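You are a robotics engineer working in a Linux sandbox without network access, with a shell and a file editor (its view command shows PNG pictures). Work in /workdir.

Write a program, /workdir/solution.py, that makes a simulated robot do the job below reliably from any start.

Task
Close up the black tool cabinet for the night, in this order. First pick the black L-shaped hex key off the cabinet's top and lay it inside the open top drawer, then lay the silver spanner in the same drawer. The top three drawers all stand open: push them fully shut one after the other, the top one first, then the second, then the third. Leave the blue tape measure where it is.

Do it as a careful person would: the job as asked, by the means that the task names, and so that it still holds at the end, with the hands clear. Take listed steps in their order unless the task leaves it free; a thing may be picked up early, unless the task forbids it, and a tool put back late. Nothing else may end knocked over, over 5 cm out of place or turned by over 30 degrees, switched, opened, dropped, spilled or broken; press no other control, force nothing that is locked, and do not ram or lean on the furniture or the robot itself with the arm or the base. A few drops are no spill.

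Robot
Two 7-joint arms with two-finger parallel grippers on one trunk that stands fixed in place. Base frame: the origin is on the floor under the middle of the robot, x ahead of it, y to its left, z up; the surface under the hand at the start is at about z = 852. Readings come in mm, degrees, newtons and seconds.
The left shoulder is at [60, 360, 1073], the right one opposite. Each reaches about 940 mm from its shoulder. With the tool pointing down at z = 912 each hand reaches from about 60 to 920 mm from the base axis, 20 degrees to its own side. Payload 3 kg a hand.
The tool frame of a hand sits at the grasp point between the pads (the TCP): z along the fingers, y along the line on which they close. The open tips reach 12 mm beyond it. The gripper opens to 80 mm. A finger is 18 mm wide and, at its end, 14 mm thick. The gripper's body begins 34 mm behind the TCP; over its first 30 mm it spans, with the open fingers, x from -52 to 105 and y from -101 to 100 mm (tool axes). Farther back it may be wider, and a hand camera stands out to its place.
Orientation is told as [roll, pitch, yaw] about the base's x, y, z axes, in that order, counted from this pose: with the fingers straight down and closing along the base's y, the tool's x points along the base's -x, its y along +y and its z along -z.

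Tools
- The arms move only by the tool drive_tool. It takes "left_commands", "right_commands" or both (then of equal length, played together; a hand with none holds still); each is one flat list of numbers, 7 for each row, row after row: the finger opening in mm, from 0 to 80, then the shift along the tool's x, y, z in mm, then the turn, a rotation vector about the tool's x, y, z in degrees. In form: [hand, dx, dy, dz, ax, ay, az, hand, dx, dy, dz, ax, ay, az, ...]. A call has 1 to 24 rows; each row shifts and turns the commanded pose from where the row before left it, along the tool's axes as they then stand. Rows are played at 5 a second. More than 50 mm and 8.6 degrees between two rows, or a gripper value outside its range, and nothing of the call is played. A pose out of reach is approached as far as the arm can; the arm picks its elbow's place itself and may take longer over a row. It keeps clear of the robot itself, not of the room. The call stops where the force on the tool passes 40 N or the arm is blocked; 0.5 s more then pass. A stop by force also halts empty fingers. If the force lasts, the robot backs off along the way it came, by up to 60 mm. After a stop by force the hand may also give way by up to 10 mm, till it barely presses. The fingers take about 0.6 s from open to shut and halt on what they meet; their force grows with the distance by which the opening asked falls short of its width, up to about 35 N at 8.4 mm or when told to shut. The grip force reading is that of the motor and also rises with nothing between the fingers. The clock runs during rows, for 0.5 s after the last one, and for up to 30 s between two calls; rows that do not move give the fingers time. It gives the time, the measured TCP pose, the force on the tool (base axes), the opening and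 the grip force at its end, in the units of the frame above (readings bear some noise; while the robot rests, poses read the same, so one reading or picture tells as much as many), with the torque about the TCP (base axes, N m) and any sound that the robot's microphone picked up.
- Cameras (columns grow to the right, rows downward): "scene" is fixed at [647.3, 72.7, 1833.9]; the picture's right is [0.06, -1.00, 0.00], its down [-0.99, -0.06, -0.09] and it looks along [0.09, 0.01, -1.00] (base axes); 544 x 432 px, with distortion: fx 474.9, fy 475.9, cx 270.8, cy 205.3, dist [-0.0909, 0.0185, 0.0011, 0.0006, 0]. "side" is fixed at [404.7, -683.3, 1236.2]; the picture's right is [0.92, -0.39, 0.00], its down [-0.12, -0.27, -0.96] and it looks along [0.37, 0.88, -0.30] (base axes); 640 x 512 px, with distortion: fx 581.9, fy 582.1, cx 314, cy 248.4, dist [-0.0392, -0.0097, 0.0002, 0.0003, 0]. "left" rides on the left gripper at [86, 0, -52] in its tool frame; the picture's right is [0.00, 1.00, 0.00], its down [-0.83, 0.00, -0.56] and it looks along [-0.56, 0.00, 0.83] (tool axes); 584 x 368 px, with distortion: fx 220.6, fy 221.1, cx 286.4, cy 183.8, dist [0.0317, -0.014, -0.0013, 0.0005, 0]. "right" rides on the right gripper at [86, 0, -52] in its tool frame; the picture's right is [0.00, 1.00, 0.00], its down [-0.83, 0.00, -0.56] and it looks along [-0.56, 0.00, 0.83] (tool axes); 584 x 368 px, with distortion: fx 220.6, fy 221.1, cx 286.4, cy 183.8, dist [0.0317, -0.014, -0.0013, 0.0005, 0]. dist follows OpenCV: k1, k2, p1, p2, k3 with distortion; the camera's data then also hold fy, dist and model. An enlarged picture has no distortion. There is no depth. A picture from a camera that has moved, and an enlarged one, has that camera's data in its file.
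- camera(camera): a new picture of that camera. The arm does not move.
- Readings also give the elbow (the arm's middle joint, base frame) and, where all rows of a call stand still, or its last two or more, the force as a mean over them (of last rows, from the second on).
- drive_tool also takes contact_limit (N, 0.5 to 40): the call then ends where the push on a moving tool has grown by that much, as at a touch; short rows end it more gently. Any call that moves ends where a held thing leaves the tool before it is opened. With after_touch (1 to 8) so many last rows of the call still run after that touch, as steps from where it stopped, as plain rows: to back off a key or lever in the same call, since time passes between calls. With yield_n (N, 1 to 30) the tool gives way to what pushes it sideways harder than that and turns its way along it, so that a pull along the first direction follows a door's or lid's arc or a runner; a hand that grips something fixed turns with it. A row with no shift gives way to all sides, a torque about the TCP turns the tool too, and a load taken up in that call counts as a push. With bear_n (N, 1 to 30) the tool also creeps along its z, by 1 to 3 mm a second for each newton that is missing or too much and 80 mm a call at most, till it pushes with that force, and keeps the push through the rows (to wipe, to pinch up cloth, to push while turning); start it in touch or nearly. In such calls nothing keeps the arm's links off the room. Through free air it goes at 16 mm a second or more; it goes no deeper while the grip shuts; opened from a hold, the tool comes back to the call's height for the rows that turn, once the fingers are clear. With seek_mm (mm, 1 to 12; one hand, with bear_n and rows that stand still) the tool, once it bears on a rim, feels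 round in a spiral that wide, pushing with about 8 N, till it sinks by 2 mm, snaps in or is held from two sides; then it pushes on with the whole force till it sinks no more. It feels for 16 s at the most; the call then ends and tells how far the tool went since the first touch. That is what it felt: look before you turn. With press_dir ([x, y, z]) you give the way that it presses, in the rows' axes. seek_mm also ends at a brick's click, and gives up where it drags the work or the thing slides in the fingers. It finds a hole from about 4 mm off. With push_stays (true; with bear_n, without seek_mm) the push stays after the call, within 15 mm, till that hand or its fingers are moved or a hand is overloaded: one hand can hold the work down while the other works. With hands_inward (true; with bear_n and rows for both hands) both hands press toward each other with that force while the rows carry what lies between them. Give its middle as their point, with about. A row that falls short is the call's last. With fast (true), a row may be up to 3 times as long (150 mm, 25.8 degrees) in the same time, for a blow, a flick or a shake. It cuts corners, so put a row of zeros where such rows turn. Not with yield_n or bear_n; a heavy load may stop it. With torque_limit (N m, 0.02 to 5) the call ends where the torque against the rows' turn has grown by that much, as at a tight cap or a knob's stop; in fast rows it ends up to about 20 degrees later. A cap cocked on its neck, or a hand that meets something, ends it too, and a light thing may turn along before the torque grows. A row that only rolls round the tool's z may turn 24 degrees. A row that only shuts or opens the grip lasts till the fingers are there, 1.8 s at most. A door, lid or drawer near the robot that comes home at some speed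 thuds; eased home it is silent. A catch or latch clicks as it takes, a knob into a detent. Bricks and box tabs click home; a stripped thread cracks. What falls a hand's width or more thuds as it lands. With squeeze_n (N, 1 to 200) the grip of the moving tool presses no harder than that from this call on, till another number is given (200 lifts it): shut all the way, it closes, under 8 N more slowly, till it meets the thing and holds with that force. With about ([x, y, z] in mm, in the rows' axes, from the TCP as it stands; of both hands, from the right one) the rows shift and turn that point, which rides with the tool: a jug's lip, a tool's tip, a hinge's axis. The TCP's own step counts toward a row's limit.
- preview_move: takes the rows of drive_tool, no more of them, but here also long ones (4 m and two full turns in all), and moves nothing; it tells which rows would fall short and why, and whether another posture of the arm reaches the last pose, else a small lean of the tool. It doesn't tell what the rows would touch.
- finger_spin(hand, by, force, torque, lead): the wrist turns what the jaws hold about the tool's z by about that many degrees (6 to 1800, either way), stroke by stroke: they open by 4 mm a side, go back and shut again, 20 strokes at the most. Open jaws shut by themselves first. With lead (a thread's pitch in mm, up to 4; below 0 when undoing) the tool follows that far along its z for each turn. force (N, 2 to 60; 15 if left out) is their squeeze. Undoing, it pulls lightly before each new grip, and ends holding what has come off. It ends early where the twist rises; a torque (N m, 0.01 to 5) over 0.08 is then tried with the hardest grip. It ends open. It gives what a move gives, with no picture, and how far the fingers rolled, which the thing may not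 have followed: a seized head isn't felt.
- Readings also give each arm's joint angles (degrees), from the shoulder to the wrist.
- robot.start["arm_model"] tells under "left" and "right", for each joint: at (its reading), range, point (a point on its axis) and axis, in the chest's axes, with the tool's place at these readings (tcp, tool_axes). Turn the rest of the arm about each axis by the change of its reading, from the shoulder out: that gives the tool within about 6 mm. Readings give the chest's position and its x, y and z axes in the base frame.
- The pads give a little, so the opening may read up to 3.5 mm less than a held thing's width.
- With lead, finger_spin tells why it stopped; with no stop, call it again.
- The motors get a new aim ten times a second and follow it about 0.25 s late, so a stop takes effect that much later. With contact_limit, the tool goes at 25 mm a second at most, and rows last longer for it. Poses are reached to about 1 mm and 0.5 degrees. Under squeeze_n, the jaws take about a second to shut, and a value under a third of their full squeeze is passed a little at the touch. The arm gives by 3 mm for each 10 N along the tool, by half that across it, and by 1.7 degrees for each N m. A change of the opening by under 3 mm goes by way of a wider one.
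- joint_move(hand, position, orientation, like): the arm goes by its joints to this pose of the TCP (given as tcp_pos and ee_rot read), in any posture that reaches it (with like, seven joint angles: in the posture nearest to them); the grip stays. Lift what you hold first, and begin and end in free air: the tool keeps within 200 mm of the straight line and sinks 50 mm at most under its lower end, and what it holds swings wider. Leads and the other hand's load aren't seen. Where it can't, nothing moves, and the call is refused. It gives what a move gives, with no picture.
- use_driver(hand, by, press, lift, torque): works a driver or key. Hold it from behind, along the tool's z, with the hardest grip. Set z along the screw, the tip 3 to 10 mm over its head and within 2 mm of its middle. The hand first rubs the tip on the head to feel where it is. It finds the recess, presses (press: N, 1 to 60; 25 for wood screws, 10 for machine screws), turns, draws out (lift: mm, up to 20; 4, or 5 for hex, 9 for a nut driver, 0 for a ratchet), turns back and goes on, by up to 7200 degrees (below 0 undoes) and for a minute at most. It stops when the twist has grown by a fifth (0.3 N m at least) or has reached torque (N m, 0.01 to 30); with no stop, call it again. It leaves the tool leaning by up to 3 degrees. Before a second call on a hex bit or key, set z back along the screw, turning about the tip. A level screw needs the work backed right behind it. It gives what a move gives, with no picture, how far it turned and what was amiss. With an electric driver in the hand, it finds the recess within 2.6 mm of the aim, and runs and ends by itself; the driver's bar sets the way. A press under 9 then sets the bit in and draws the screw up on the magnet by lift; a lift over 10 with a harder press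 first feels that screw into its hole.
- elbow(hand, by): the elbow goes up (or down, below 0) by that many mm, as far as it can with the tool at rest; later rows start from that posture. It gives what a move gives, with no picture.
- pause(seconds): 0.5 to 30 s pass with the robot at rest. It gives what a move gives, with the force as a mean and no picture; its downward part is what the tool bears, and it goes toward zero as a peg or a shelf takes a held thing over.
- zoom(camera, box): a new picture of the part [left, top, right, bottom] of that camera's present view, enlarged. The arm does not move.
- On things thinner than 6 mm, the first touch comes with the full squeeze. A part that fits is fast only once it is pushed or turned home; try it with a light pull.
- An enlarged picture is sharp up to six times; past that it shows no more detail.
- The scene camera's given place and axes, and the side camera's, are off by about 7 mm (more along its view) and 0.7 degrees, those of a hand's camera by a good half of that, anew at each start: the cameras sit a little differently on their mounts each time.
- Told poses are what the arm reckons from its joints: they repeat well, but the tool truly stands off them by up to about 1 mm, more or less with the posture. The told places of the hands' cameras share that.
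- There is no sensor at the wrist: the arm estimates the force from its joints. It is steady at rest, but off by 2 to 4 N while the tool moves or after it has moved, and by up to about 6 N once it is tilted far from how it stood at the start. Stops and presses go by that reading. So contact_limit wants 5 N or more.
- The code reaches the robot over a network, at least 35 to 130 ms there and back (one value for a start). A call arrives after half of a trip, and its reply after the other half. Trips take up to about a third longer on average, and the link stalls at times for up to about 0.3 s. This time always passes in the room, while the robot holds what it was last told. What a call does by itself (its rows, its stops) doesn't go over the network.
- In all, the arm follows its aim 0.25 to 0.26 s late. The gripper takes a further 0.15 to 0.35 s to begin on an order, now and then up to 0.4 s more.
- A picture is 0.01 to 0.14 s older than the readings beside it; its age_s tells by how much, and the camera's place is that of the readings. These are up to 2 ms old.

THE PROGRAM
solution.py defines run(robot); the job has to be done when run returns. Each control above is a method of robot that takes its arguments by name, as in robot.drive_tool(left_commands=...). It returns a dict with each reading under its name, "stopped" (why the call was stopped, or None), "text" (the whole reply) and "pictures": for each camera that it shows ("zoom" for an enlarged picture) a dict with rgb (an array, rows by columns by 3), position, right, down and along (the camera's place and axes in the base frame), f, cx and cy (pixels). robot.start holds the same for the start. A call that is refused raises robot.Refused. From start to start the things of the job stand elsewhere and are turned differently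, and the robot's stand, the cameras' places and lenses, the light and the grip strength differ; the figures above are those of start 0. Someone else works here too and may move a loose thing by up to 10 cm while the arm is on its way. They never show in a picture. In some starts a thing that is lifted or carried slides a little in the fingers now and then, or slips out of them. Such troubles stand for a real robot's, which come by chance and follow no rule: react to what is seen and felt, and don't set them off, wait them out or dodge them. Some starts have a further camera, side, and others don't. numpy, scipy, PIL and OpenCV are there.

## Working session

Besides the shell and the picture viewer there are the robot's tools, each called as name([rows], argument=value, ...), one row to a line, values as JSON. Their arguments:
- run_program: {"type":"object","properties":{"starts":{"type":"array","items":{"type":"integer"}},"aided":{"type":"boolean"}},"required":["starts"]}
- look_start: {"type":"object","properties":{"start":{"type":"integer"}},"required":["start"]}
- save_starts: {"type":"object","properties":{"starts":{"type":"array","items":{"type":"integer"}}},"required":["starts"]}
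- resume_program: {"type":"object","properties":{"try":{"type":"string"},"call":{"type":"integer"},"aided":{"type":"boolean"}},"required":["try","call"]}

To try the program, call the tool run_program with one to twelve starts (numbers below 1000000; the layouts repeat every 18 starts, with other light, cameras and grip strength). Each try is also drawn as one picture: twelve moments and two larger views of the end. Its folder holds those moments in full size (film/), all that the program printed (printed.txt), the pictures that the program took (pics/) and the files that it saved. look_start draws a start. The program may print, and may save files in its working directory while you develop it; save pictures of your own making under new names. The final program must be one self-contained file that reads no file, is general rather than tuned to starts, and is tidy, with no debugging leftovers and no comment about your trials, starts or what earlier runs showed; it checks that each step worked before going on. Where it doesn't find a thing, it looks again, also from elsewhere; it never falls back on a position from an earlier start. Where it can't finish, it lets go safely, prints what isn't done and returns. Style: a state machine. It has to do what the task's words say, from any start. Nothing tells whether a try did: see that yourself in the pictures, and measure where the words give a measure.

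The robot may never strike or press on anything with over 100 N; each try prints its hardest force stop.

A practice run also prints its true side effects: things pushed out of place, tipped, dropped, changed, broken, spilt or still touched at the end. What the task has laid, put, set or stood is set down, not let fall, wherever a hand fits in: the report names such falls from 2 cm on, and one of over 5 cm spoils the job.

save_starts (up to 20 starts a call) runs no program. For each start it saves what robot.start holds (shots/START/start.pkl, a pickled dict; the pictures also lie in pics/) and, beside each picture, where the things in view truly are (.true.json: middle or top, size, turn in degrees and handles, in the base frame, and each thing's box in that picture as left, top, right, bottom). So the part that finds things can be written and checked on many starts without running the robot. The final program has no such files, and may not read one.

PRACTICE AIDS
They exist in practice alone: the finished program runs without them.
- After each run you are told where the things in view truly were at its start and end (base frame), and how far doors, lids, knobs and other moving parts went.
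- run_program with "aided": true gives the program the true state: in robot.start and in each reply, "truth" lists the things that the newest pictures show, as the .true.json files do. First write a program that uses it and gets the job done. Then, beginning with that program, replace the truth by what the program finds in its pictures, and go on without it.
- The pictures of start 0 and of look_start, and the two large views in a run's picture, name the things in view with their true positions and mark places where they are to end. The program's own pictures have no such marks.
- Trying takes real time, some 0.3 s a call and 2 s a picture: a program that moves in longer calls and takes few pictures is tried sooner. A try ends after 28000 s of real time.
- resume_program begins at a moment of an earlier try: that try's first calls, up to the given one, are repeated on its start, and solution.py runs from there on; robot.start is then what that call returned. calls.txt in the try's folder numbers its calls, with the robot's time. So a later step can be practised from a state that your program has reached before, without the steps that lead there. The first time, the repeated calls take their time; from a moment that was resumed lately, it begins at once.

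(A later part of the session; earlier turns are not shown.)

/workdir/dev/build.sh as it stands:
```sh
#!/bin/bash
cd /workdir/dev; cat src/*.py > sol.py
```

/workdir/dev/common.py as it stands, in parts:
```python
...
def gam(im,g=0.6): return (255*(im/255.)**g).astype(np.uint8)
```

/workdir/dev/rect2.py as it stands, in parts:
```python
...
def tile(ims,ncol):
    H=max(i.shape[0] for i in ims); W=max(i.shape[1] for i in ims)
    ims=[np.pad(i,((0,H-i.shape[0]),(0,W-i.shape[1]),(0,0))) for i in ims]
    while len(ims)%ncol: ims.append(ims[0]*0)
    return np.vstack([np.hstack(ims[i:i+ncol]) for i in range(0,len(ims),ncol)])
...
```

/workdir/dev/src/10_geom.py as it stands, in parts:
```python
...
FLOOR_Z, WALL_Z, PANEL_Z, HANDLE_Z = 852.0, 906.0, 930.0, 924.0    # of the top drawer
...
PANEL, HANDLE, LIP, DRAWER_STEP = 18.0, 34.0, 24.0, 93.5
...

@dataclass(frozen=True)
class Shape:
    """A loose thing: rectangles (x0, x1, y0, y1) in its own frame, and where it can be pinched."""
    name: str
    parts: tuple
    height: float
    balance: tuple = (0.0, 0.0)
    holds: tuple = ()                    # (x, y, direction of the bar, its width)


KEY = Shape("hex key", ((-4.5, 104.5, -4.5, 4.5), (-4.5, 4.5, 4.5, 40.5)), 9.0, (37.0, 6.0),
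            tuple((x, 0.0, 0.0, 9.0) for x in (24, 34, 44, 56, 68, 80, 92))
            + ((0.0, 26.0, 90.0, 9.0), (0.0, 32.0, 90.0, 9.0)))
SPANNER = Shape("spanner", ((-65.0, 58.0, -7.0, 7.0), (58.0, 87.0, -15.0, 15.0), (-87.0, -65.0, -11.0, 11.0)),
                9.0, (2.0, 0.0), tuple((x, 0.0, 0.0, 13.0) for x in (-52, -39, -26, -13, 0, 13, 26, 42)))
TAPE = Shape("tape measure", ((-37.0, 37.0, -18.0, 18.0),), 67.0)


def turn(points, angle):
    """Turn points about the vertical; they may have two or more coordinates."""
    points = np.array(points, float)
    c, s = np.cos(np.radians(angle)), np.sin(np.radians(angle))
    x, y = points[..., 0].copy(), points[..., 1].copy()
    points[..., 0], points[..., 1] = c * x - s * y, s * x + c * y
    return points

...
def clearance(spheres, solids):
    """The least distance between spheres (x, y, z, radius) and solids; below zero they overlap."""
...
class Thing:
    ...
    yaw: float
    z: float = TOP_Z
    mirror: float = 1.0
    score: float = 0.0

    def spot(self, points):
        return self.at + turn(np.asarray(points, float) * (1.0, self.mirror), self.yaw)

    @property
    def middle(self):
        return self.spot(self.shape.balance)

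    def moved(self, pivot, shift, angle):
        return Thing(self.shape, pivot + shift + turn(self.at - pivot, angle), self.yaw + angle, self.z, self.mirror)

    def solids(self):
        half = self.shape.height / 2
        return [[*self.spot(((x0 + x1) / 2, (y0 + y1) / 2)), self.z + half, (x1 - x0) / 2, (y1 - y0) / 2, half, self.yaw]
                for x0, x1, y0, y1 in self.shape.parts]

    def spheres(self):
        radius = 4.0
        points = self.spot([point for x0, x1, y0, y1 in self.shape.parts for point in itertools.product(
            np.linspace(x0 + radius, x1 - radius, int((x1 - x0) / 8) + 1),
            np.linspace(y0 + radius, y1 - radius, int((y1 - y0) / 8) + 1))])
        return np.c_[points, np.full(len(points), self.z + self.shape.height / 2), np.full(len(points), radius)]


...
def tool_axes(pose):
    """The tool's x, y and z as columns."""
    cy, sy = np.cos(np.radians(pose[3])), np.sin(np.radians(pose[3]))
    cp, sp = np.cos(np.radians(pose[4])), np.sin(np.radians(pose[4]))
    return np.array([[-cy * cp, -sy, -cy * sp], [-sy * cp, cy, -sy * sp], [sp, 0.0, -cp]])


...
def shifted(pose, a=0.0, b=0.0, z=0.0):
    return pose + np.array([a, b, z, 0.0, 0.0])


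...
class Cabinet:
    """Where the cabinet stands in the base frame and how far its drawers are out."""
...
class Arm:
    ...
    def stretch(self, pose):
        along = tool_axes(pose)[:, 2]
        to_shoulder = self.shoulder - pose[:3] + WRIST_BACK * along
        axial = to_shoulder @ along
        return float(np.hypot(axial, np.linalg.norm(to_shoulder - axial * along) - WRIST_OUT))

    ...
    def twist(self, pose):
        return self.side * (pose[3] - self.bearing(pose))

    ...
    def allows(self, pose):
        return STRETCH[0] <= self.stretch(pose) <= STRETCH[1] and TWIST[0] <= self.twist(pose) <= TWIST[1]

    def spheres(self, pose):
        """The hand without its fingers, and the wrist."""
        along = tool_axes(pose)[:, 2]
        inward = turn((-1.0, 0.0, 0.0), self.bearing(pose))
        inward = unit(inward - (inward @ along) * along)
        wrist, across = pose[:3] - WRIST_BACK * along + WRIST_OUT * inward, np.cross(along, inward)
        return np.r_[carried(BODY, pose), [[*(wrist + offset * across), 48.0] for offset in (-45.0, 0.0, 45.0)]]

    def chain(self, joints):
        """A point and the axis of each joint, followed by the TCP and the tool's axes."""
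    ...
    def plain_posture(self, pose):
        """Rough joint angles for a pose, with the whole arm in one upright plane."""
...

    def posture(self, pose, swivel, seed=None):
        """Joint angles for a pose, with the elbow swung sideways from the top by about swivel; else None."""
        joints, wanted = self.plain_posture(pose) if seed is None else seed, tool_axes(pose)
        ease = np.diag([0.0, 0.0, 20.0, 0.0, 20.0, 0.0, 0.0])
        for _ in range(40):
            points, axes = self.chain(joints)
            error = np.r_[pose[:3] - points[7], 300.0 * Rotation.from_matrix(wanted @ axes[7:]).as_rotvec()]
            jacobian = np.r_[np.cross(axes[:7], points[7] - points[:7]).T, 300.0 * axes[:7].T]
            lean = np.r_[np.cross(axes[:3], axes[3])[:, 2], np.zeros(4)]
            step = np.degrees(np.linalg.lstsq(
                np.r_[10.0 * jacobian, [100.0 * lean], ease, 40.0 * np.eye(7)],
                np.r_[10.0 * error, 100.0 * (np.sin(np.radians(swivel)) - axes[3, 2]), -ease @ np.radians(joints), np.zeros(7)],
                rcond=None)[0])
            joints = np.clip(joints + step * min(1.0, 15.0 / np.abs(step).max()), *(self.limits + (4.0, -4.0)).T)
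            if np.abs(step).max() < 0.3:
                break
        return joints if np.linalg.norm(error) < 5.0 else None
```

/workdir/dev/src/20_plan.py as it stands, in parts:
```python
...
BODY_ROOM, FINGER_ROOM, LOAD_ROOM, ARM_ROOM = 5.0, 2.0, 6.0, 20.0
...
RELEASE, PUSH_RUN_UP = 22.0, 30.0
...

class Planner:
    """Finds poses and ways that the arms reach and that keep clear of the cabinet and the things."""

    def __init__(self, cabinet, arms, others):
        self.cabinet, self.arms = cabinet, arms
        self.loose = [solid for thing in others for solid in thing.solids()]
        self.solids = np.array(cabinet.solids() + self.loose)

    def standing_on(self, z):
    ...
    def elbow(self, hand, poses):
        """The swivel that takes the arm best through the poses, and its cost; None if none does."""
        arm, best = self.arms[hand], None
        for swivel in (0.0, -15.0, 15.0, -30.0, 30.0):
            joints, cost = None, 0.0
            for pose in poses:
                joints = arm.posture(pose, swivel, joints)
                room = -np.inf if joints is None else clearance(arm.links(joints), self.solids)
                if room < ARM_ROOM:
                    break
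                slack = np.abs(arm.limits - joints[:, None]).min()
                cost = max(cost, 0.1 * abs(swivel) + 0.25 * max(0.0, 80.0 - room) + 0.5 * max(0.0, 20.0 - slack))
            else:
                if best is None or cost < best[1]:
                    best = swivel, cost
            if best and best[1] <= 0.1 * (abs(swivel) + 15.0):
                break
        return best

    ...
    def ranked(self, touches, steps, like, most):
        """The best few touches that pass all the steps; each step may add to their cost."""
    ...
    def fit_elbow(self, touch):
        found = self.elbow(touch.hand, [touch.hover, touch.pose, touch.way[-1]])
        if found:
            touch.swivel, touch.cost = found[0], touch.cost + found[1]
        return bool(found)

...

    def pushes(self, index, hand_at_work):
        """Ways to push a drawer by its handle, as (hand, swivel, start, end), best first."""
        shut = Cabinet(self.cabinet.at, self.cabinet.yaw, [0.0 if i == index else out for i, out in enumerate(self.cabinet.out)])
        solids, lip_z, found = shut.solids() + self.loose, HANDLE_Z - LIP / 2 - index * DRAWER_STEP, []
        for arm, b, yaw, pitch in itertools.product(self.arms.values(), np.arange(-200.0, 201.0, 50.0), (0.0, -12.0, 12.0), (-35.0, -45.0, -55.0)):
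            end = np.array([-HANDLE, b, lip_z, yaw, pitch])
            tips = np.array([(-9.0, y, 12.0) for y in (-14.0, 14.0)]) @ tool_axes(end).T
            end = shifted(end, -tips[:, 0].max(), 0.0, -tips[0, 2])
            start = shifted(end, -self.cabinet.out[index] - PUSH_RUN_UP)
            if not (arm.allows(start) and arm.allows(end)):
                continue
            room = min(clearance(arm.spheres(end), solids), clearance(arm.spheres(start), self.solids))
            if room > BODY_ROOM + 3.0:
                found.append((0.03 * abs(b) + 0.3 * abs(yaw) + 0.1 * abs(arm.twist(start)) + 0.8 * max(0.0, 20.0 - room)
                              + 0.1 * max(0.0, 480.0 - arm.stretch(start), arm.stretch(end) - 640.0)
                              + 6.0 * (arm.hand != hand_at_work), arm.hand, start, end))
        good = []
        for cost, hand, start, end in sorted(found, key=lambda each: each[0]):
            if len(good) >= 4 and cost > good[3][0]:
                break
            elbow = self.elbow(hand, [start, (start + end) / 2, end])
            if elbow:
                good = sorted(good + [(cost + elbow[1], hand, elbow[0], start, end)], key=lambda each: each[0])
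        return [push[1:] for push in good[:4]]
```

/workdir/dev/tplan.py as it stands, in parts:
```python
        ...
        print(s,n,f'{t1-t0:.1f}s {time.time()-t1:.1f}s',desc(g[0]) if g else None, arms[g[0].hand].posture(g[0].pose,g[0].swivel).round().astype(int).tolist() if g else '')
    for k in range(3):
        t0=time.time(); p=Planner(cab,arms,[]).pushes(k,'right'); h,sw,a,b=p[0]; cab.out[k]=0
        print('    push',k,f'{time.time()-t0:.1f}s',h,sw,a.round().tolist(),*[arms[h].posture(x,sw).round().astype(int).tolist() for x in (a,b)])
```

```bash
cd /workdir/dev; python3 - <<'E'
s=open('src/10_geom.py').read()
i=s.index('    def posture(self')
s=s[:i]+'''    def posture(self, pose, swivel, seed=None):
        """Joint angles for a pose, with the elbow swung sideways from the top by about swivel; else None."""
        joints, wanted = self.plain_posture(pose) if seed is None else seed, tool_axes(pose)
        low, high = (self.limits + (4.0, -4.0)).T
        ease = np.diag([0.0, 0.0, 20.0, 0.0, 30.0, 0.0, 0.0])
        for round_ in range(30):
            points, axes = self.chain(joints)
            error = np.r_[pose[:3] - points[7], 300.0 * Rotation.from_matrix(wanted @ axes[7:]).as_rotvec()]
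            jacobian = np.r_[np.cross(axes[:7], points[7] - points[:7]).T, 300.0 * axes[:7].T]
            lean = np.r_[np.cross(axes[:3], axes[3])[:, 2], np.zeros(4)]
            wishes = np.r_[100.0 * (np.sin(np.radians(swivel)) - axes[3, 2]), -ease @ np.radians(joints)]
            stiffness = np.diag(np.where((joints <= low) | (joints >= high), 300.0, 50.0))
            step = np.degrees(np.linalg.lstsq(np.r_[3.0 * jacobian, [100.0 * lean], ease, stiffness],
                                              np.r_[3.0 * error, 0.85 ** round_ * wishes, np.zeros(7)], rcond=None)[0])
            joints = np.clip(joints + step * min(1.0, 15.0 / np.abs(step).max()), low, high)
            if np.abs(step).max() < 0.4:
                break
        return joints if np.linalg.norm(error) < 5.0 else None


'''
open('src/10_geom.py','w').write(s)
s=open('src/20_plan.py').read()
i=s.index('    def pushes(self')
s=s[:i]+'''    def pushes(self, index, hand_at_work):
        """Ways to push a drawer shut with the fingertips on its handle, best first."""
        out, found = self.cabinet.out[index], []
        shut = Cabinet(self.cabinet.at, self.cabinet.yaw, [0.0 if i == index else each for i, each in enumerate(self.cabinet.out)])
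        solids = np.array(shut.solids() + self.loose)
        for arm, b, yaw, first, last in itertools.product(self.arms.values(), np.arange(-200.0, 201.0, 50.0), (0.0, -12.0, 12.0),
                                                          (-25.0, -35.0, -45.0), (-35.0, -45.0, -55.0)):
            push = Push(arm.hand, index, b, yaw, (first, last), out + PUSH_RUN_UP)
            start, end = push.pose(push.length), push.pose(0.0)
            if first < last or not (arm.allows(start) and arm.allows(end)):
                continue
            room = min(clearance(arm.spheres(end), solids), clearance(arm.spheres(push.pose(out)), self.solids))
            bend = min(arm.plain_posture(pose)[5] for pose in (start, end))
            if room > BODY_ROOM + 3.0:
                push.cost = (0.03 * abs(b) + 0.3 * abs(yaw) + 0.15 * (first - last) + 0.06 * abs(arm.twist(start))
                             + 0.8 * max(0.0, 20.0 - room) + 0.3 * max(0.0, 10.0 - bend) + 6.0 * (arm.hand != hand_at_work)
                             + 0.1 * max(0.0, 430.0 - arm.stretch(start), arm.stretch(end) - 660.0))
                found.append(push)
        return self.ranked(found, (self.fit_elbow,), None, 4)


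'''
s=s.replace('''    @property
    def load(self):''','''    @property
    def stations(self):
        return [self.hover, self.pose, self.way[-1]]

    @property
    def load(self):''')
s=s.replace('''class Planner:''','''@dataclass
class Push:
    """A straight push on a drawer's handle, while the hand may lean further over."""
    hand: str
    drawer: int
    b: float
    yaw: float
    pitches: tuple                        # at the start and at the end
    length: float
    cost: float = 0.0
    swivel: float = 0.0

    def pose(self, out):
        """The pose with the fingertips on the handle's lip when the drawer is out so far."""
        pitch = np.interp(out, (15.0, self.length), self.pitches[::-1])
        pose = np.array([-HANDLE - out, self.b, HANDLE_Z - LIP / 2 - self.drawer * DRAWER_STEP, self.yaw, pitch])
        tips = np.array([(-9.0, y, 12.0) for y in (-14.0, 14.0)]) @ tool_axes(pose).T
        return shifted(pose, -tips[:, 0].max(), 0.0, -tips[0, 2])

    @property
    def stations(self):
        return [self.pose(share * self.length) for share in (1.0, 0.5, 0.0)]


class Planner:''')
s=s.replace("self.elbow(touch.hand, [touch.hover, touch.pose, touch.way[-1]])","self.elbow(touch.hand, touch.stations)")
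s=s.replace("cost = max(cost, 0.1 * abs(swivel) + 0.25 * max(0.0, 80.0 - room) + 0.5 * max(0.0, 20.0 - slack))","cost = max(cost, 0.1 * abs(swivel) + 0.25 * max(0.0, 80.0 - room) + 0.5 * max(0.0, 20.0 - slack)\n                           + 0.1 * max(0.0, abs(joints[4]) - 50.0))")
open('src/20_plan.py','w').write(s)
s=open('tplan.py').read()
i=s.index("    for k in range(3):")
s=s[:i]+'''    for k in range(3):
        t0=time.time(); p=Planner(cab,arms,[]).pushes(k,'right'); cab.out[k]=0
        if not p: print('NO PUSH',k); continue
        p=p[0]; q=None; qs=[]
        for x in p.stations: q=arms[p.hand].posture(x,p.swivel,q); qs.append(q.round().astype(int).tolist())
        print('    push',k,f'{time.time()-t0:.1f}s',p.hand,p.swivel,p.b,p.yaw,p.pitches,round(p.cost),qs[0],qs[-1])
'''
open('tplan.py','w').write(s)
E
./build.sh; python3 tplan.py 0 1 2 3 4 5 6 7 8 > /tmp/a.txt & python3 tplan.py 9 10 11 12 13 14 15 16 17 > /tmp/b.txt; wait; cat /tmp/a.txt /tmp/b.txt
```

```text
0 hex key 1.0s 0.0s pick left pose [118.0, 226.0, 972.0, 6.0, 0.0] sw 30.0 open 35.0 cost 11 -> [-72.0, 160.0, 864.0, 12.0, 0.0] n3 [46, 27, -45, 106, 23, 56, 42]
0 spanner 0.0s 1.2s SLIDE left pose [162.0, -25.0, 984.0, -198.0, 40.0] sw 0.0 open 0.0 cost 38 -> [128.0, 69.0, 984.0, -198.0, 40.0] n1 [21, 54, -6, 59, -35, 43, -114]
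    push 0 0.4s right 0.0 -100.0 0.0 (-25.0, -35.0) 16 [-8, 14, 22, 133, 32, 15, -62] [17, 45, 8, 87, 26, 19, -47]
    push 1 0.6s right 0.0 0.0 0.0 (-35.0, -45.0) 14 [1, 39, 22, 123, -18, -12, -13] [9, 56, 19, 96, -26, -12, -4]
    push 2 0.6s left 0.0 0.0 0.0 (-45.0, -55.0) 24 [65, 68, -29, 75, -24, 48, 115] [60, 76, -36, 70, -29, 45, 115]
1 hex key 1.2s 0.0s pick left pose [101.0, 121.0, 973.0, -53.0, -10.0] sw 0.0 open 35.0 cost 20 -> [-77.0, 120.0, 865.0, -30.0, -10.0] n3 [12, 48, 1, 62, 6, 62, -43]
1 spanner 0.8s 0.0s pick right pose [82.0, -180.0, 973.0, 68.0, -10.0] sw 0.0 open 39.0 cost 22 -> [-91.0, -160.0, 865.0, 42.0, -10.0] n3 [14, 47, 1, 63, 8, 64, -56]
    push 0 0.7s right 0.0 50.0 0.0 (-35.0, -35.0) 12 [78, 17, -25, 127, -55, 26, 103] [45, 41, -9, 91, -38, 26, 71]
    push 1 0.7s right -15.0 100.0 0.0 (-35.0, -45.0) 15 [76, 47, -32, 104, -25, 15, 81] [60, 59, -27, 80, -41, 17, 89]
    push 2 0.7s right 0.0 50.0 0.0 (-45.0, -55.0) 19 [94, 72, -46, 108, 19, -3, 61] [80, 87, -54, 85, 6, -2, 76]
2 hex key 1.3s 0.0s pick left pose [51.0, 233.0, 972.0, -59.0, 0.0] sw 0.0 open 35.0 cost 12 -> [-75.0, 160.0, 864.0, -18.0, 0.0] n3 [19, 34, 0, 85, 0, 61, -40]
2 spanner 0.0s 1.5s SLIDE right pose [221.0, 64.0, 984.0, 204.0, 48.0] sw 0.0 open 0.0 cost 47 -> [113.0, -39.0, 984.0, 204.0, 48.0] n1 [20, 58, 2, 61, 5, 13, -188]
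    push 0 0.5s right 0.0 200.0 0.0 (-35.0, -35.0) 18 [81, 13, -23, 132, -58, 30, 109] [49, 35, -11, 101, -43, 24, 78]
    push 1 0.7s left 30.0 -150.0 0.0 (-45.0, -55.0) 21 [91, 59, -40, 91, -23, 23, 92] [74, 71, -39, 67, -34, 25, 97]
    push 2 0.7s left 30.0 -50.0 0.0 (-45.0, -55.0) 25 [100, 71, -48, 107, 2, 3, 81] [86, 84, -54, 86, -10, 4, 92]
3 hex key 0.0s 1.4s SLIDE left pose [154.0, 272.0, 984.0, -182.0, 40.0] sw 0.0 open 0.0 cost 41 -> [89.0, 254.0, 984.0, -182.0, 40.0] n1 [7, 53, -2, 66, -4, 22, -172]
3 spanner 0.0s 0.7s SLIDE right pose [79.0, -38.0, 984.0, 172.0, 30.0] sw 0.0 open 0.0 cost 57 -> [51.0, -213.0, 984.0, 147.0, 30.0] n1 [26, 55, -3, 56, -19, 45, -137]
    push 0 0.5s right 0.0 50.0 0.0 (-35.0, -35.0) 13 [77, 17, -33, 130, -56, 19, 99] [38, 42, -8, 89, -35, 23, 63]
    push 1 0.6s right 0.0 50.0 0.0 (-45.0, -55.0) 14 [88, 58, -47, 116, 18, -5, 48] [74, 74, -51, 92, 14, -5, 54]
    push 2 0.6s right -15.0 50.0 0.0 (-35.0, -45.0) 17 [73, 60, -34, 108, 5, -3, 55] [61, 75, -39, 82, -8, 0, 67]
4 hex key 0.9s 0.0s pick left pose [109.0, 107.0, 973.0, -72.0, -5.0] sw 0.0 open 35.0 cost 10 -> [-69.0, 80.0, 865.0, -18.0, -5.0] n3 [18, 46, 1, 65, 4, 66, -55]
4 spanner 0.0s 1.8s SLIDE right pose [187.0, -39.0, 984.0, 192.0, 30.0] sw 0.0 open 0.0 cost 31 -> [99.0, -131.0, 984.0, 192.0, 30.0] n1 [23, 54, -2, 58, -7, 38, -165]
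    push 0 0.6s right 0.0 100.0 0.0 (-35.0, -35.0) 15 [81, 13, -23, 132, -57, 30, 109] [49, 35, -11, 100, -43, 24, 78]
    push 1 0.8s right -30.0 200.0 0.0 (-45.0, -45.0) 18 [96, 57, -46, 103, -20, 15, 91] [75, 64, -38, 81, -19, 18, 80]
    push 2 0.8s right -30.0 150.0 0.0 (-45.0, -55.0) 22 [100, 71, -48, 107, 2, 3, 81] [86, 84, -54, 86, -10, 4, 93]
5 hex key 2.3s 0.0s pick right pose [238.0, 77.0, 972.0, 43.0, 0.0] sw -15.0 open 35.0 cost 13 -> [-72.0, 160.0, 864.0, 12.0, 0.0] n3 [-3, 31, -20, 92, 12, 59, -25]
5 spanner 1.8s 0.0s pick right pose [35.0, -173.0, 972.0, -84.0, 0.0] sw -30.0 open 19.0 cost 54 -> [-80.0, 160.0, 864.0, -24.0, 0.0] n3 [-84, -19, 45, 149, 18, 46, 76]
    push 0 0.4s left 0.0 100.0 0.0 (-25.0, -35.0) 22 [77, 19, -15, 127, -16, 11, 35] [60, 57, -3, 65, -14, 24, 25]
    push 1 0.2s left 0.0 0.0 0.0 (-35.0, -55.0) 20 [80, 51, -16, 92, -25, 7, 53] [66, 79, -8, 42, -60, 13, 77]
    push 2 0.3s left 0.0 100.0 0.0 (-25.0, -45.0) 28 [67, 58, -8, 92, -11, 7, 29] [60, 86, -8, 44, -32, 8, 48]
6 hex key 0.8s 0.0s pick left pose [111.0, 92.0, 972.0, -21.0, 0.0] sw 15.0 open 35.0 cost 8 -> [-75.0, -40.0, 864.0, -18.0, 0.0] n3 [9, 14, -22, 117, 7, 50, 7]
6 spanner 2.0s 0.0s pick left pose [173.0, -80.0, 972.0, -33.0, 0.0] sw 15.0 open 39.0 cost 12 -> [-93.0, -80.0, 864.0, -36.0, 0.0] n3 [8, 42, -17, 72, 13, 67, 3]
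    push 0 0.5s right 0.0 0.0 0.0 (-25.0, -35.0) 10 [64, 16, -10, 132, -9, 7, 19] [53, 53, -2, 74, -7, 19, 13]
    push 1 0.5s right 0.0 0.0 0.0 (-35.0, -45.0) 12 [63, 44, -10, 108, 2, -7, 10] [58, 65, -10, 73, -2, -2, 15]
    push 2 0.5s right 0.0 0.0 0.0 (-25.0, -45.0) 16 [57, 55, -5, 98, -3, 3, 13] [57, 80, -11, 59, -3, -3, 18]
7 hex key 0.7s 0.0s pick right pose [150.0, 209.0, 974.0, 85.0, -20.0] sw -30.0 open 35.0 cost 22 -> [-139.0, 160.0, 866.0, 156.0, -20.0] n3 [19, 52, -28, 62, 41, 58, -55]
7 spanner 0.7s 0.0s pick right pose [139.0, 41.0, 972.0, -5.0, 0.0] sw -15.0 open 39.0 cost 14 -> [-93.0, 40.0, 864.0, -36.0, 0.0] n3 [12, 32, -20, 90, 12, 60, 39]
    push 0 0.5s left 0.0 0.0 0.0 (-25.0, -35.0) 16 [64, 16, -10, 133, -9, 7, 19] [53, 53, -2, 74, -7, 19, 13]
    push 1 0.5s right 0.0 150.0 0.0 (-45.0, -55.0) 20 [78, 45, -47, 120, -32, 27, 115] [71, 59, -55, 113, -34, 19, 115]
    push 2 0.5s right 0.0 50.0 -12.0 (-45.0, -55.0) 21 [86, 58, -49, 130, -9, 19, 115] [77, 72, -53, 121, -12, 15, 115]
8 hex key 1.0s 0.0s pick left pose [89.0, 154.0, 972.0, -26.0, 0.0] sw 15.0 open 35.0 cost 9 -> [-75.0, 80.0, 864.0, -18.0, 0.0] n3 [13, 15, -22, 116, 7, 51, 6]
8 spanner 0.0s 1.2s SLIDE left pose [128.0, -162.0, 983.0, -73.0, -20.0] sw 0.0 open 0.0 cost 22 -> [112.0, -72.0, 983.0, -73.0, -20.0] n1 [6, 55, 1, 53, 7, 54, -25]
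    push 0 0.6s right 0.0 0.0 0.0 (-25.0, -35.0) 9 [44, 15, 0, 134, 0, 6, -1] [45, 52, 0, 76, 0, 17, 0]
    push 1 0.5s right 0.0 0.0 0.0 (-35.0, -45.0) 11 [44, 43, 0, 110, 0, -8, 0] [45, 64, 0, 75, 0, -4, 0]
    push 2 0.5s right 0.0 0.0 0.0 (-25.0, -45.0) 15 [45, 54, 0, 100, 0, 1, 0] [45, 79, 0, 62, 0, -5, 0]
9 hex key 0.2s 0.0s pick left pose [247.0, 253.0, 975.0, -183.0, 25.0] sw 0.0 open 35.0 cost 53 -> [-99.0, 40.0, 867.0, -186.0, 25.0] n3 [8, 60, 0, 47, -2, 48, -175]
9 spanner 0.0s 1.3s SLIDE right pose [216.0, -199.0, 984.0, 170.0, 30.0] sw 0.0 open 0.0 cost 21 -> [131.0, -209.0, 984.0, 170.0, 30.0] n1 [14, 50, -3, 65, -14, 38, -148]
    push 0 0.5s right 0.0 100.0 0.0 (-35.0, -35.0) 15 [81, 13, -23, 132, -57, 30, 109] [49, 35, -11, 101, -43, 24, 78]
    push 1 0.6s right -30.0 200.0 0.0 (-45.0, -45.0) 18 [96, 57, -46, 103, -20, 15, 91] [75, 64, -38, 81, -19, 18, 80]
    push 2 0.7s right -30.0 150.0 0.0 (-45.0, -55.0) 22 [100, 71, -48, 107, 2, 3, 81] [86, 84, -54, 86, -10, 4, 93]
10 hex key 1.6s 0.0s pick left pose [127.0, 265.0, 973.0, 13.0, -10.0] sw 0.0 open 35.0 cost 18 -> [-65.0, 160.0, 865.0, -18.0, -10.0] n3 [12, 52, -1, 56, -4, 63, 26]
10 spanner 0.0s 1.4s SLIDE right pose [169.0, -7.0, 984.0, 168.0, 40.0] sw 0.0 open 0.0 cost 44 -> [88.0, -208.0, 984.0, 168.0, 40.0] n1 [24, 62, -4, 46, -28, 41, -128]
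    push 0 0.6s right 0.0 150.0 0.0 (-35.0, -35.0) 15 [78, 17, -25, 127, -55, 26, 103] [45, 41, -9, 91, -38, 26, 71]
    push 1 0.7s right 0.0 150.0 0.0 (-45.0, -55.0) 16 [96, 57, -52, 116, -3, 0, 73] [81, 71, -54, 94, -16, -1, 85]
    push 2 0.7s right 0.0 150.0 0.0 (-45.0, -55.0) 22 [94, 72, -46, 108, 19, -3, 61] [80, 87, -54, 85, 6, -2, 76]
11 hex key 1.1s 0.0s pick left pose [138.0, 177.0, 973.0, -62.0, -5.0] sw 0.0 open 35.0 cost 12 -> [-69.0, 160.0, 865.0, -18.0, -5.0] n3 [12, 48, 1, 61, 3, 67, -50]
11 spanner 0.0s 1.3s SLIDE left pose [139.0, 13.0, 983.0, -49.0, -20.0] sw 0.0 open 0.0 cost 18 -> [73.0, 34.0, 983.0, -49.0, -20.0] n1 [22, 51, 2, 59, 9, 52, -30]
    push 0 0.6s right 0.0 100.0 0.0 (-35.0, -35.0) 15 [81, 13, -23, 132, -57, 30, 109] [49, 35, -11, 101, -43, 24, 78]
    push 1 0.7s right -30.0 200.0 0.0 (-45.0, -45.0) 18 [96, 57, -46, 103, -20, 15, 91] [75, 64, -38, 81, -19, 18, 80]
    push 2 0.7s right -30.0 150.0 0.0 (-45.0, -55.0) 22 [100, 71, -48, 107, 2, 3, 81] [86, 84, -54, 86, -10, 4, 92]
12 hex key 0.8s 0.0s pick left pose [79.0, 90.0, 973.0, -47.0, -5.0] sw 0.0 open 43.0 cost 24 -> [-69.0, 80.0, 865.0, 18.0, -5.0] n3 [27, 50, 0, 58, 2, 67, -20]
12 spanner 1.1s 0.0s pick right pose [144.0, -187.0, 972.0, 78.0, 0.0] sw 0.0 open 39.0 cost 17 -> [-99.0, -160.0, 864.0, 42.0, 0.0] n3 [5, 48, 0, 61, 0, 71, -73]
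    push 0 0.4s left 0.0 0.0 0.0 (-35.0, -35.0) 18 [81, 13, -22, 132, -57, 30, 109] [49, 35, -11, 101, -43, 24, 78]
    push 1 0.6s left 30.0 -150.0 0.0 (-45.0, -55.0) 21 [91, 59, -40, 91, -23, 23, 92] [74, 71, -39, 67, -34, 25, 97]
    push 2 0.8s left 30.0 -50.0 0.0 (-45.0, -55.0) 25 [100, 71, -48, 107, 2, 3, 81] [86, 84, -54, 86, -10, 4, 93]
13 hex key 0.0s 1.6s SLIDE left pose [253.0, 124.0, 984.0, -192.0, 40.0] sw 0.0 open 0.0 cost 35 -> [119.0, 130.0, 984.0, -192.0, 40.0] n1 [12, 57, 0, 58, 0, 25, -180]
13 spanner 2.1s 0.0s pick right pose [109.0, -161.0, 973.0, 12.0, -5.0] sw 0.0 open 39.0 cost 15 -> [-95.0, -160.0, 865.0, 42.0, -5.0] n3 [19, 44, 0, 69, -1, 62, 7]
    push 0 0.6s right 0.0 50.0 0.0 (-35.0, -35.0) 13 [81, 13, -23, 132, -57, 30, 109] [49, 35, -11, 101, -43, 24, 78]
    push 1 0.8s right -30.0 200.0 0.0 (-45.0, -55.0) 16 [91, 59, -40, 91, -23, 23, 92] [74, 71, -39, 67, -34, 25, 97]
    push 2 0.7s right -30.0 100.0 0.0 (-45.0, -55.0) 21 [100, 71, -48, 107, 2, 3, 81] [86, 84, -54, 86, -10, 4, 93]
14 hex key 0.3s 0.0s pick left pose [122.0, 237.0, 972.0, -50.0, 0.0] sw 0.0 open 35.0 cost 20 -> [-72.0, 160.0, 864.0, -12.0, 0.0] n3 [9, 43, 0, 69, 0, 68, -41]
14 spanner 0.4s 0.0s pick right pose [209.0, -81.0, 975.0, 189.0, 30.0] sw 0.0 open 39.0 cost 46 -> [-101.0, -40.0, 867.0, 180.0, 30.0] n3 [20, 57, -1, 55, -6, 39, -166]
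    push 0 0.5s right 0.0 100.0 0.0 (-35.0, -35.0) 15 [81, 13, -23, 132, -57, 30, 109] [49, 35, -11, 101, -43, 24, 78]
    push 1 0.7s right -30.0 200.0 0.0 (-45.0, -45.0) 18 [96, 57, -46, 103, -20, 15, 91] [75, 64, -38, 81, -19, 18, 80]
    push 2 0.7s right -30.0 150.0 0.0 (-45.0, -55.0) 22 [100, 71, -48, 107, 2, 3, 81] [86, 84, -54, 86, -10, 4, 93]
15 hex key 0.7s 0.0s pick right pose [63.0, 129.0, 973.0, 45.0, -10.0] sw 0.0 open 35.0 cost 21 -> [-77.0, 120.0, 865.0, 30.0, -10.0] n3 [24, 51, 1, 58, 3, 62, -22]
15 spanner 0.4s 0.0s pick right pose [77.0, -235.0, 972.0, 84.0, 0.0] sw 0.0 open 39.0 cost 17 -> [-99.0, -200.0, 864.0, 42.0, 0.0] n3 [-2, 42, 0, 71, 0, 67, -86]
    push 0 0.6s left 0.0 0.0 0.0 (-35.0, -35.0) 17 [76, 22, -20, 119, -49, 30, 100] [46, 46, -6, 81, -37, 32, 71]
    push 1 0.6s left 0.0 0.0 0.0 (-35.0, -45.0) 18 [62, 43, -17, 102, -48, 21, 95] [47, 56, -8, 78, -64, 25, 98]
    push 2 0.6s left 30.0 0.0 0.0 (-45.0, -55.0) 22 [92, 72, -47, 100, 0, 3, 79] [74, 84, -50, 73, -21, 8, 97]
16 hex key 0.1s 0.0s pick left pose [177.0, 126.0, 975.0, -201.0, 30.0] sw 0.0 open 43.0 cost 54 -> [-88.0, 120.0, 867.0, -192.0, 30.0] n3 [15, 58, 1, 53, 4, 39, -188]
16 spanner 0.0s 1.3s SLIDE right pose [177.0, -146.0, 984.0, 165.0, 40.0] sw 0.0 open 0.0 cost 39 -> [70.0, -177.0, 984.0, 165.0, 40.0] n1 [19, 54, -5, 60, -29, 34, -128]
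    push 0 0.5s right 0.0 100.0 0.0 (-35.0, -35.0) 14 [78, 17, -25, 127, -55, 26, 103] [45, 41, -9, 91, -38, 26, 71]
    push 1 0.7s right -15.0 150.0 0.0 (-35.0, -45.0) 16 [76, 47, -32, 104, -25, 15, 81] [60, 59, -27, 80, -41, 17, 88]
    push 2 0.7s right 0.0 100.0 0.0 (-45.0, -55.0) 20 [94, 72, -46, 108, 19, -3, 61] [80, 87, -54, 85, 6, -2, 76]
17 hex key 1.3s 0.0s pick right pose [152.0, 113.0, 972.0, 69.0, 0.0] sw -30.0 open 35.0 cost 11 -> [-75.0, 120.0, 864.0, 18.0, 0.0] n3 [20, 47, -33, 69, 25, 71, -36]
17 spanner 0.7s 0.0s pick right pose [228.0, -124.0, 972.0, -11.0, 0.0] sw -15.0 open 39.0 cost 16 -> [-93.0, 40.0, 864.0, -36.0, 0.0] n3 [-2, 29, -21, 95, 12, 58, 29]
    push 0 0.5s left 0.0 0.0 0.0 (-25.0, -35.0) 16 [64, 16, -10, 133, -9, 7, 19] [53, 53, -2, 74, -7, 19, 13]
    push 1 0.5s right 0.0 150.0 0.0 (-45.0, -55.0) 20 [78, 45, -47, 120, -32, 27, 115] [71, 59, -55, 113, -34, 19, 115]
    push 2 0.5s right 0.0 50.0 -12.0 (-45.0, -55.0) 21 [86, 58, -49, 130, -9, 19, 115] [77, 72, -53, 121, -12, 15, 115]
```

```bash
cd /workdir/dev; python3 - <<'E'
from rect2 import *
P=pickle.load(open('../runs/003_start0/pics.pkl','rb'))
for i,p in enumerate(P): print(i,p['tag'],p['cam'],p['pic']['rgb'].shape,end=' | ')
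sel=[p for p in P if p['tag'] in('survey','hover','above','held','laid') ][:12]
ims=[]
for p in sel:
    im=gam(p['pic']['rgb'])[:,:,::-1].copy(); cv2.putText(im,p['tag']+' '+str(p['cam']),(5,20),0,.6,(0,255,255),1); ims.append(im)
cv2.imwrite('m1.png',tile(ims,3))
E
```

```text
0 scene scene (432, 544, 3) | 1 topzoom scene (435, 544, 3) | 2 topzoom scene (435, 544, 3) | 3 survey left (368, 584, 3) | 4 survey left (368, 584, 3) | 5 survey left (368, 584, 3) | 6 hover left (368, 584, 3) | 7 above left (368, 584, 3) | 8 close left (368, 584, 3) | 9 held left (368, 584, 3) | 10 laid left (368, 584, 3) | 11 hover left (368, 584, 3) | 12 above left (368, 584, 3) | 13 close left (368, 584, 3) | 14 slide left (368, 584, 3) | 15 slid left (368, 584, 3) | 16 hover left (368, 584, 3) | 17 above left (368, 584, 3) | 18 close left (368, 584, 3) | 19 held left (368, 584, 3) | 20 laid left (368, 584, 3) | 21 drawerzoom scene (435, 544, 3) | 22 survey right (368, 584, 3) | 23 survey right (368, 584, 3) | 24 survey right (368, 584, 3) | 25 topush right (368, 584, 3) | 26 shut right (368, 584, 3) | 27 shut scene (432, 544, 3) | 28 topush right (368, 584, 3) | 29 shut right (368, 584, 3) | 30 shut scene (432, 544, 3) | 31 topush right (368, 584, 3) | 32 shut right (368, 584, 3) | 33 shut scene (432, 544, 3) | 34 end scene (432, 544, 3) | 
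```

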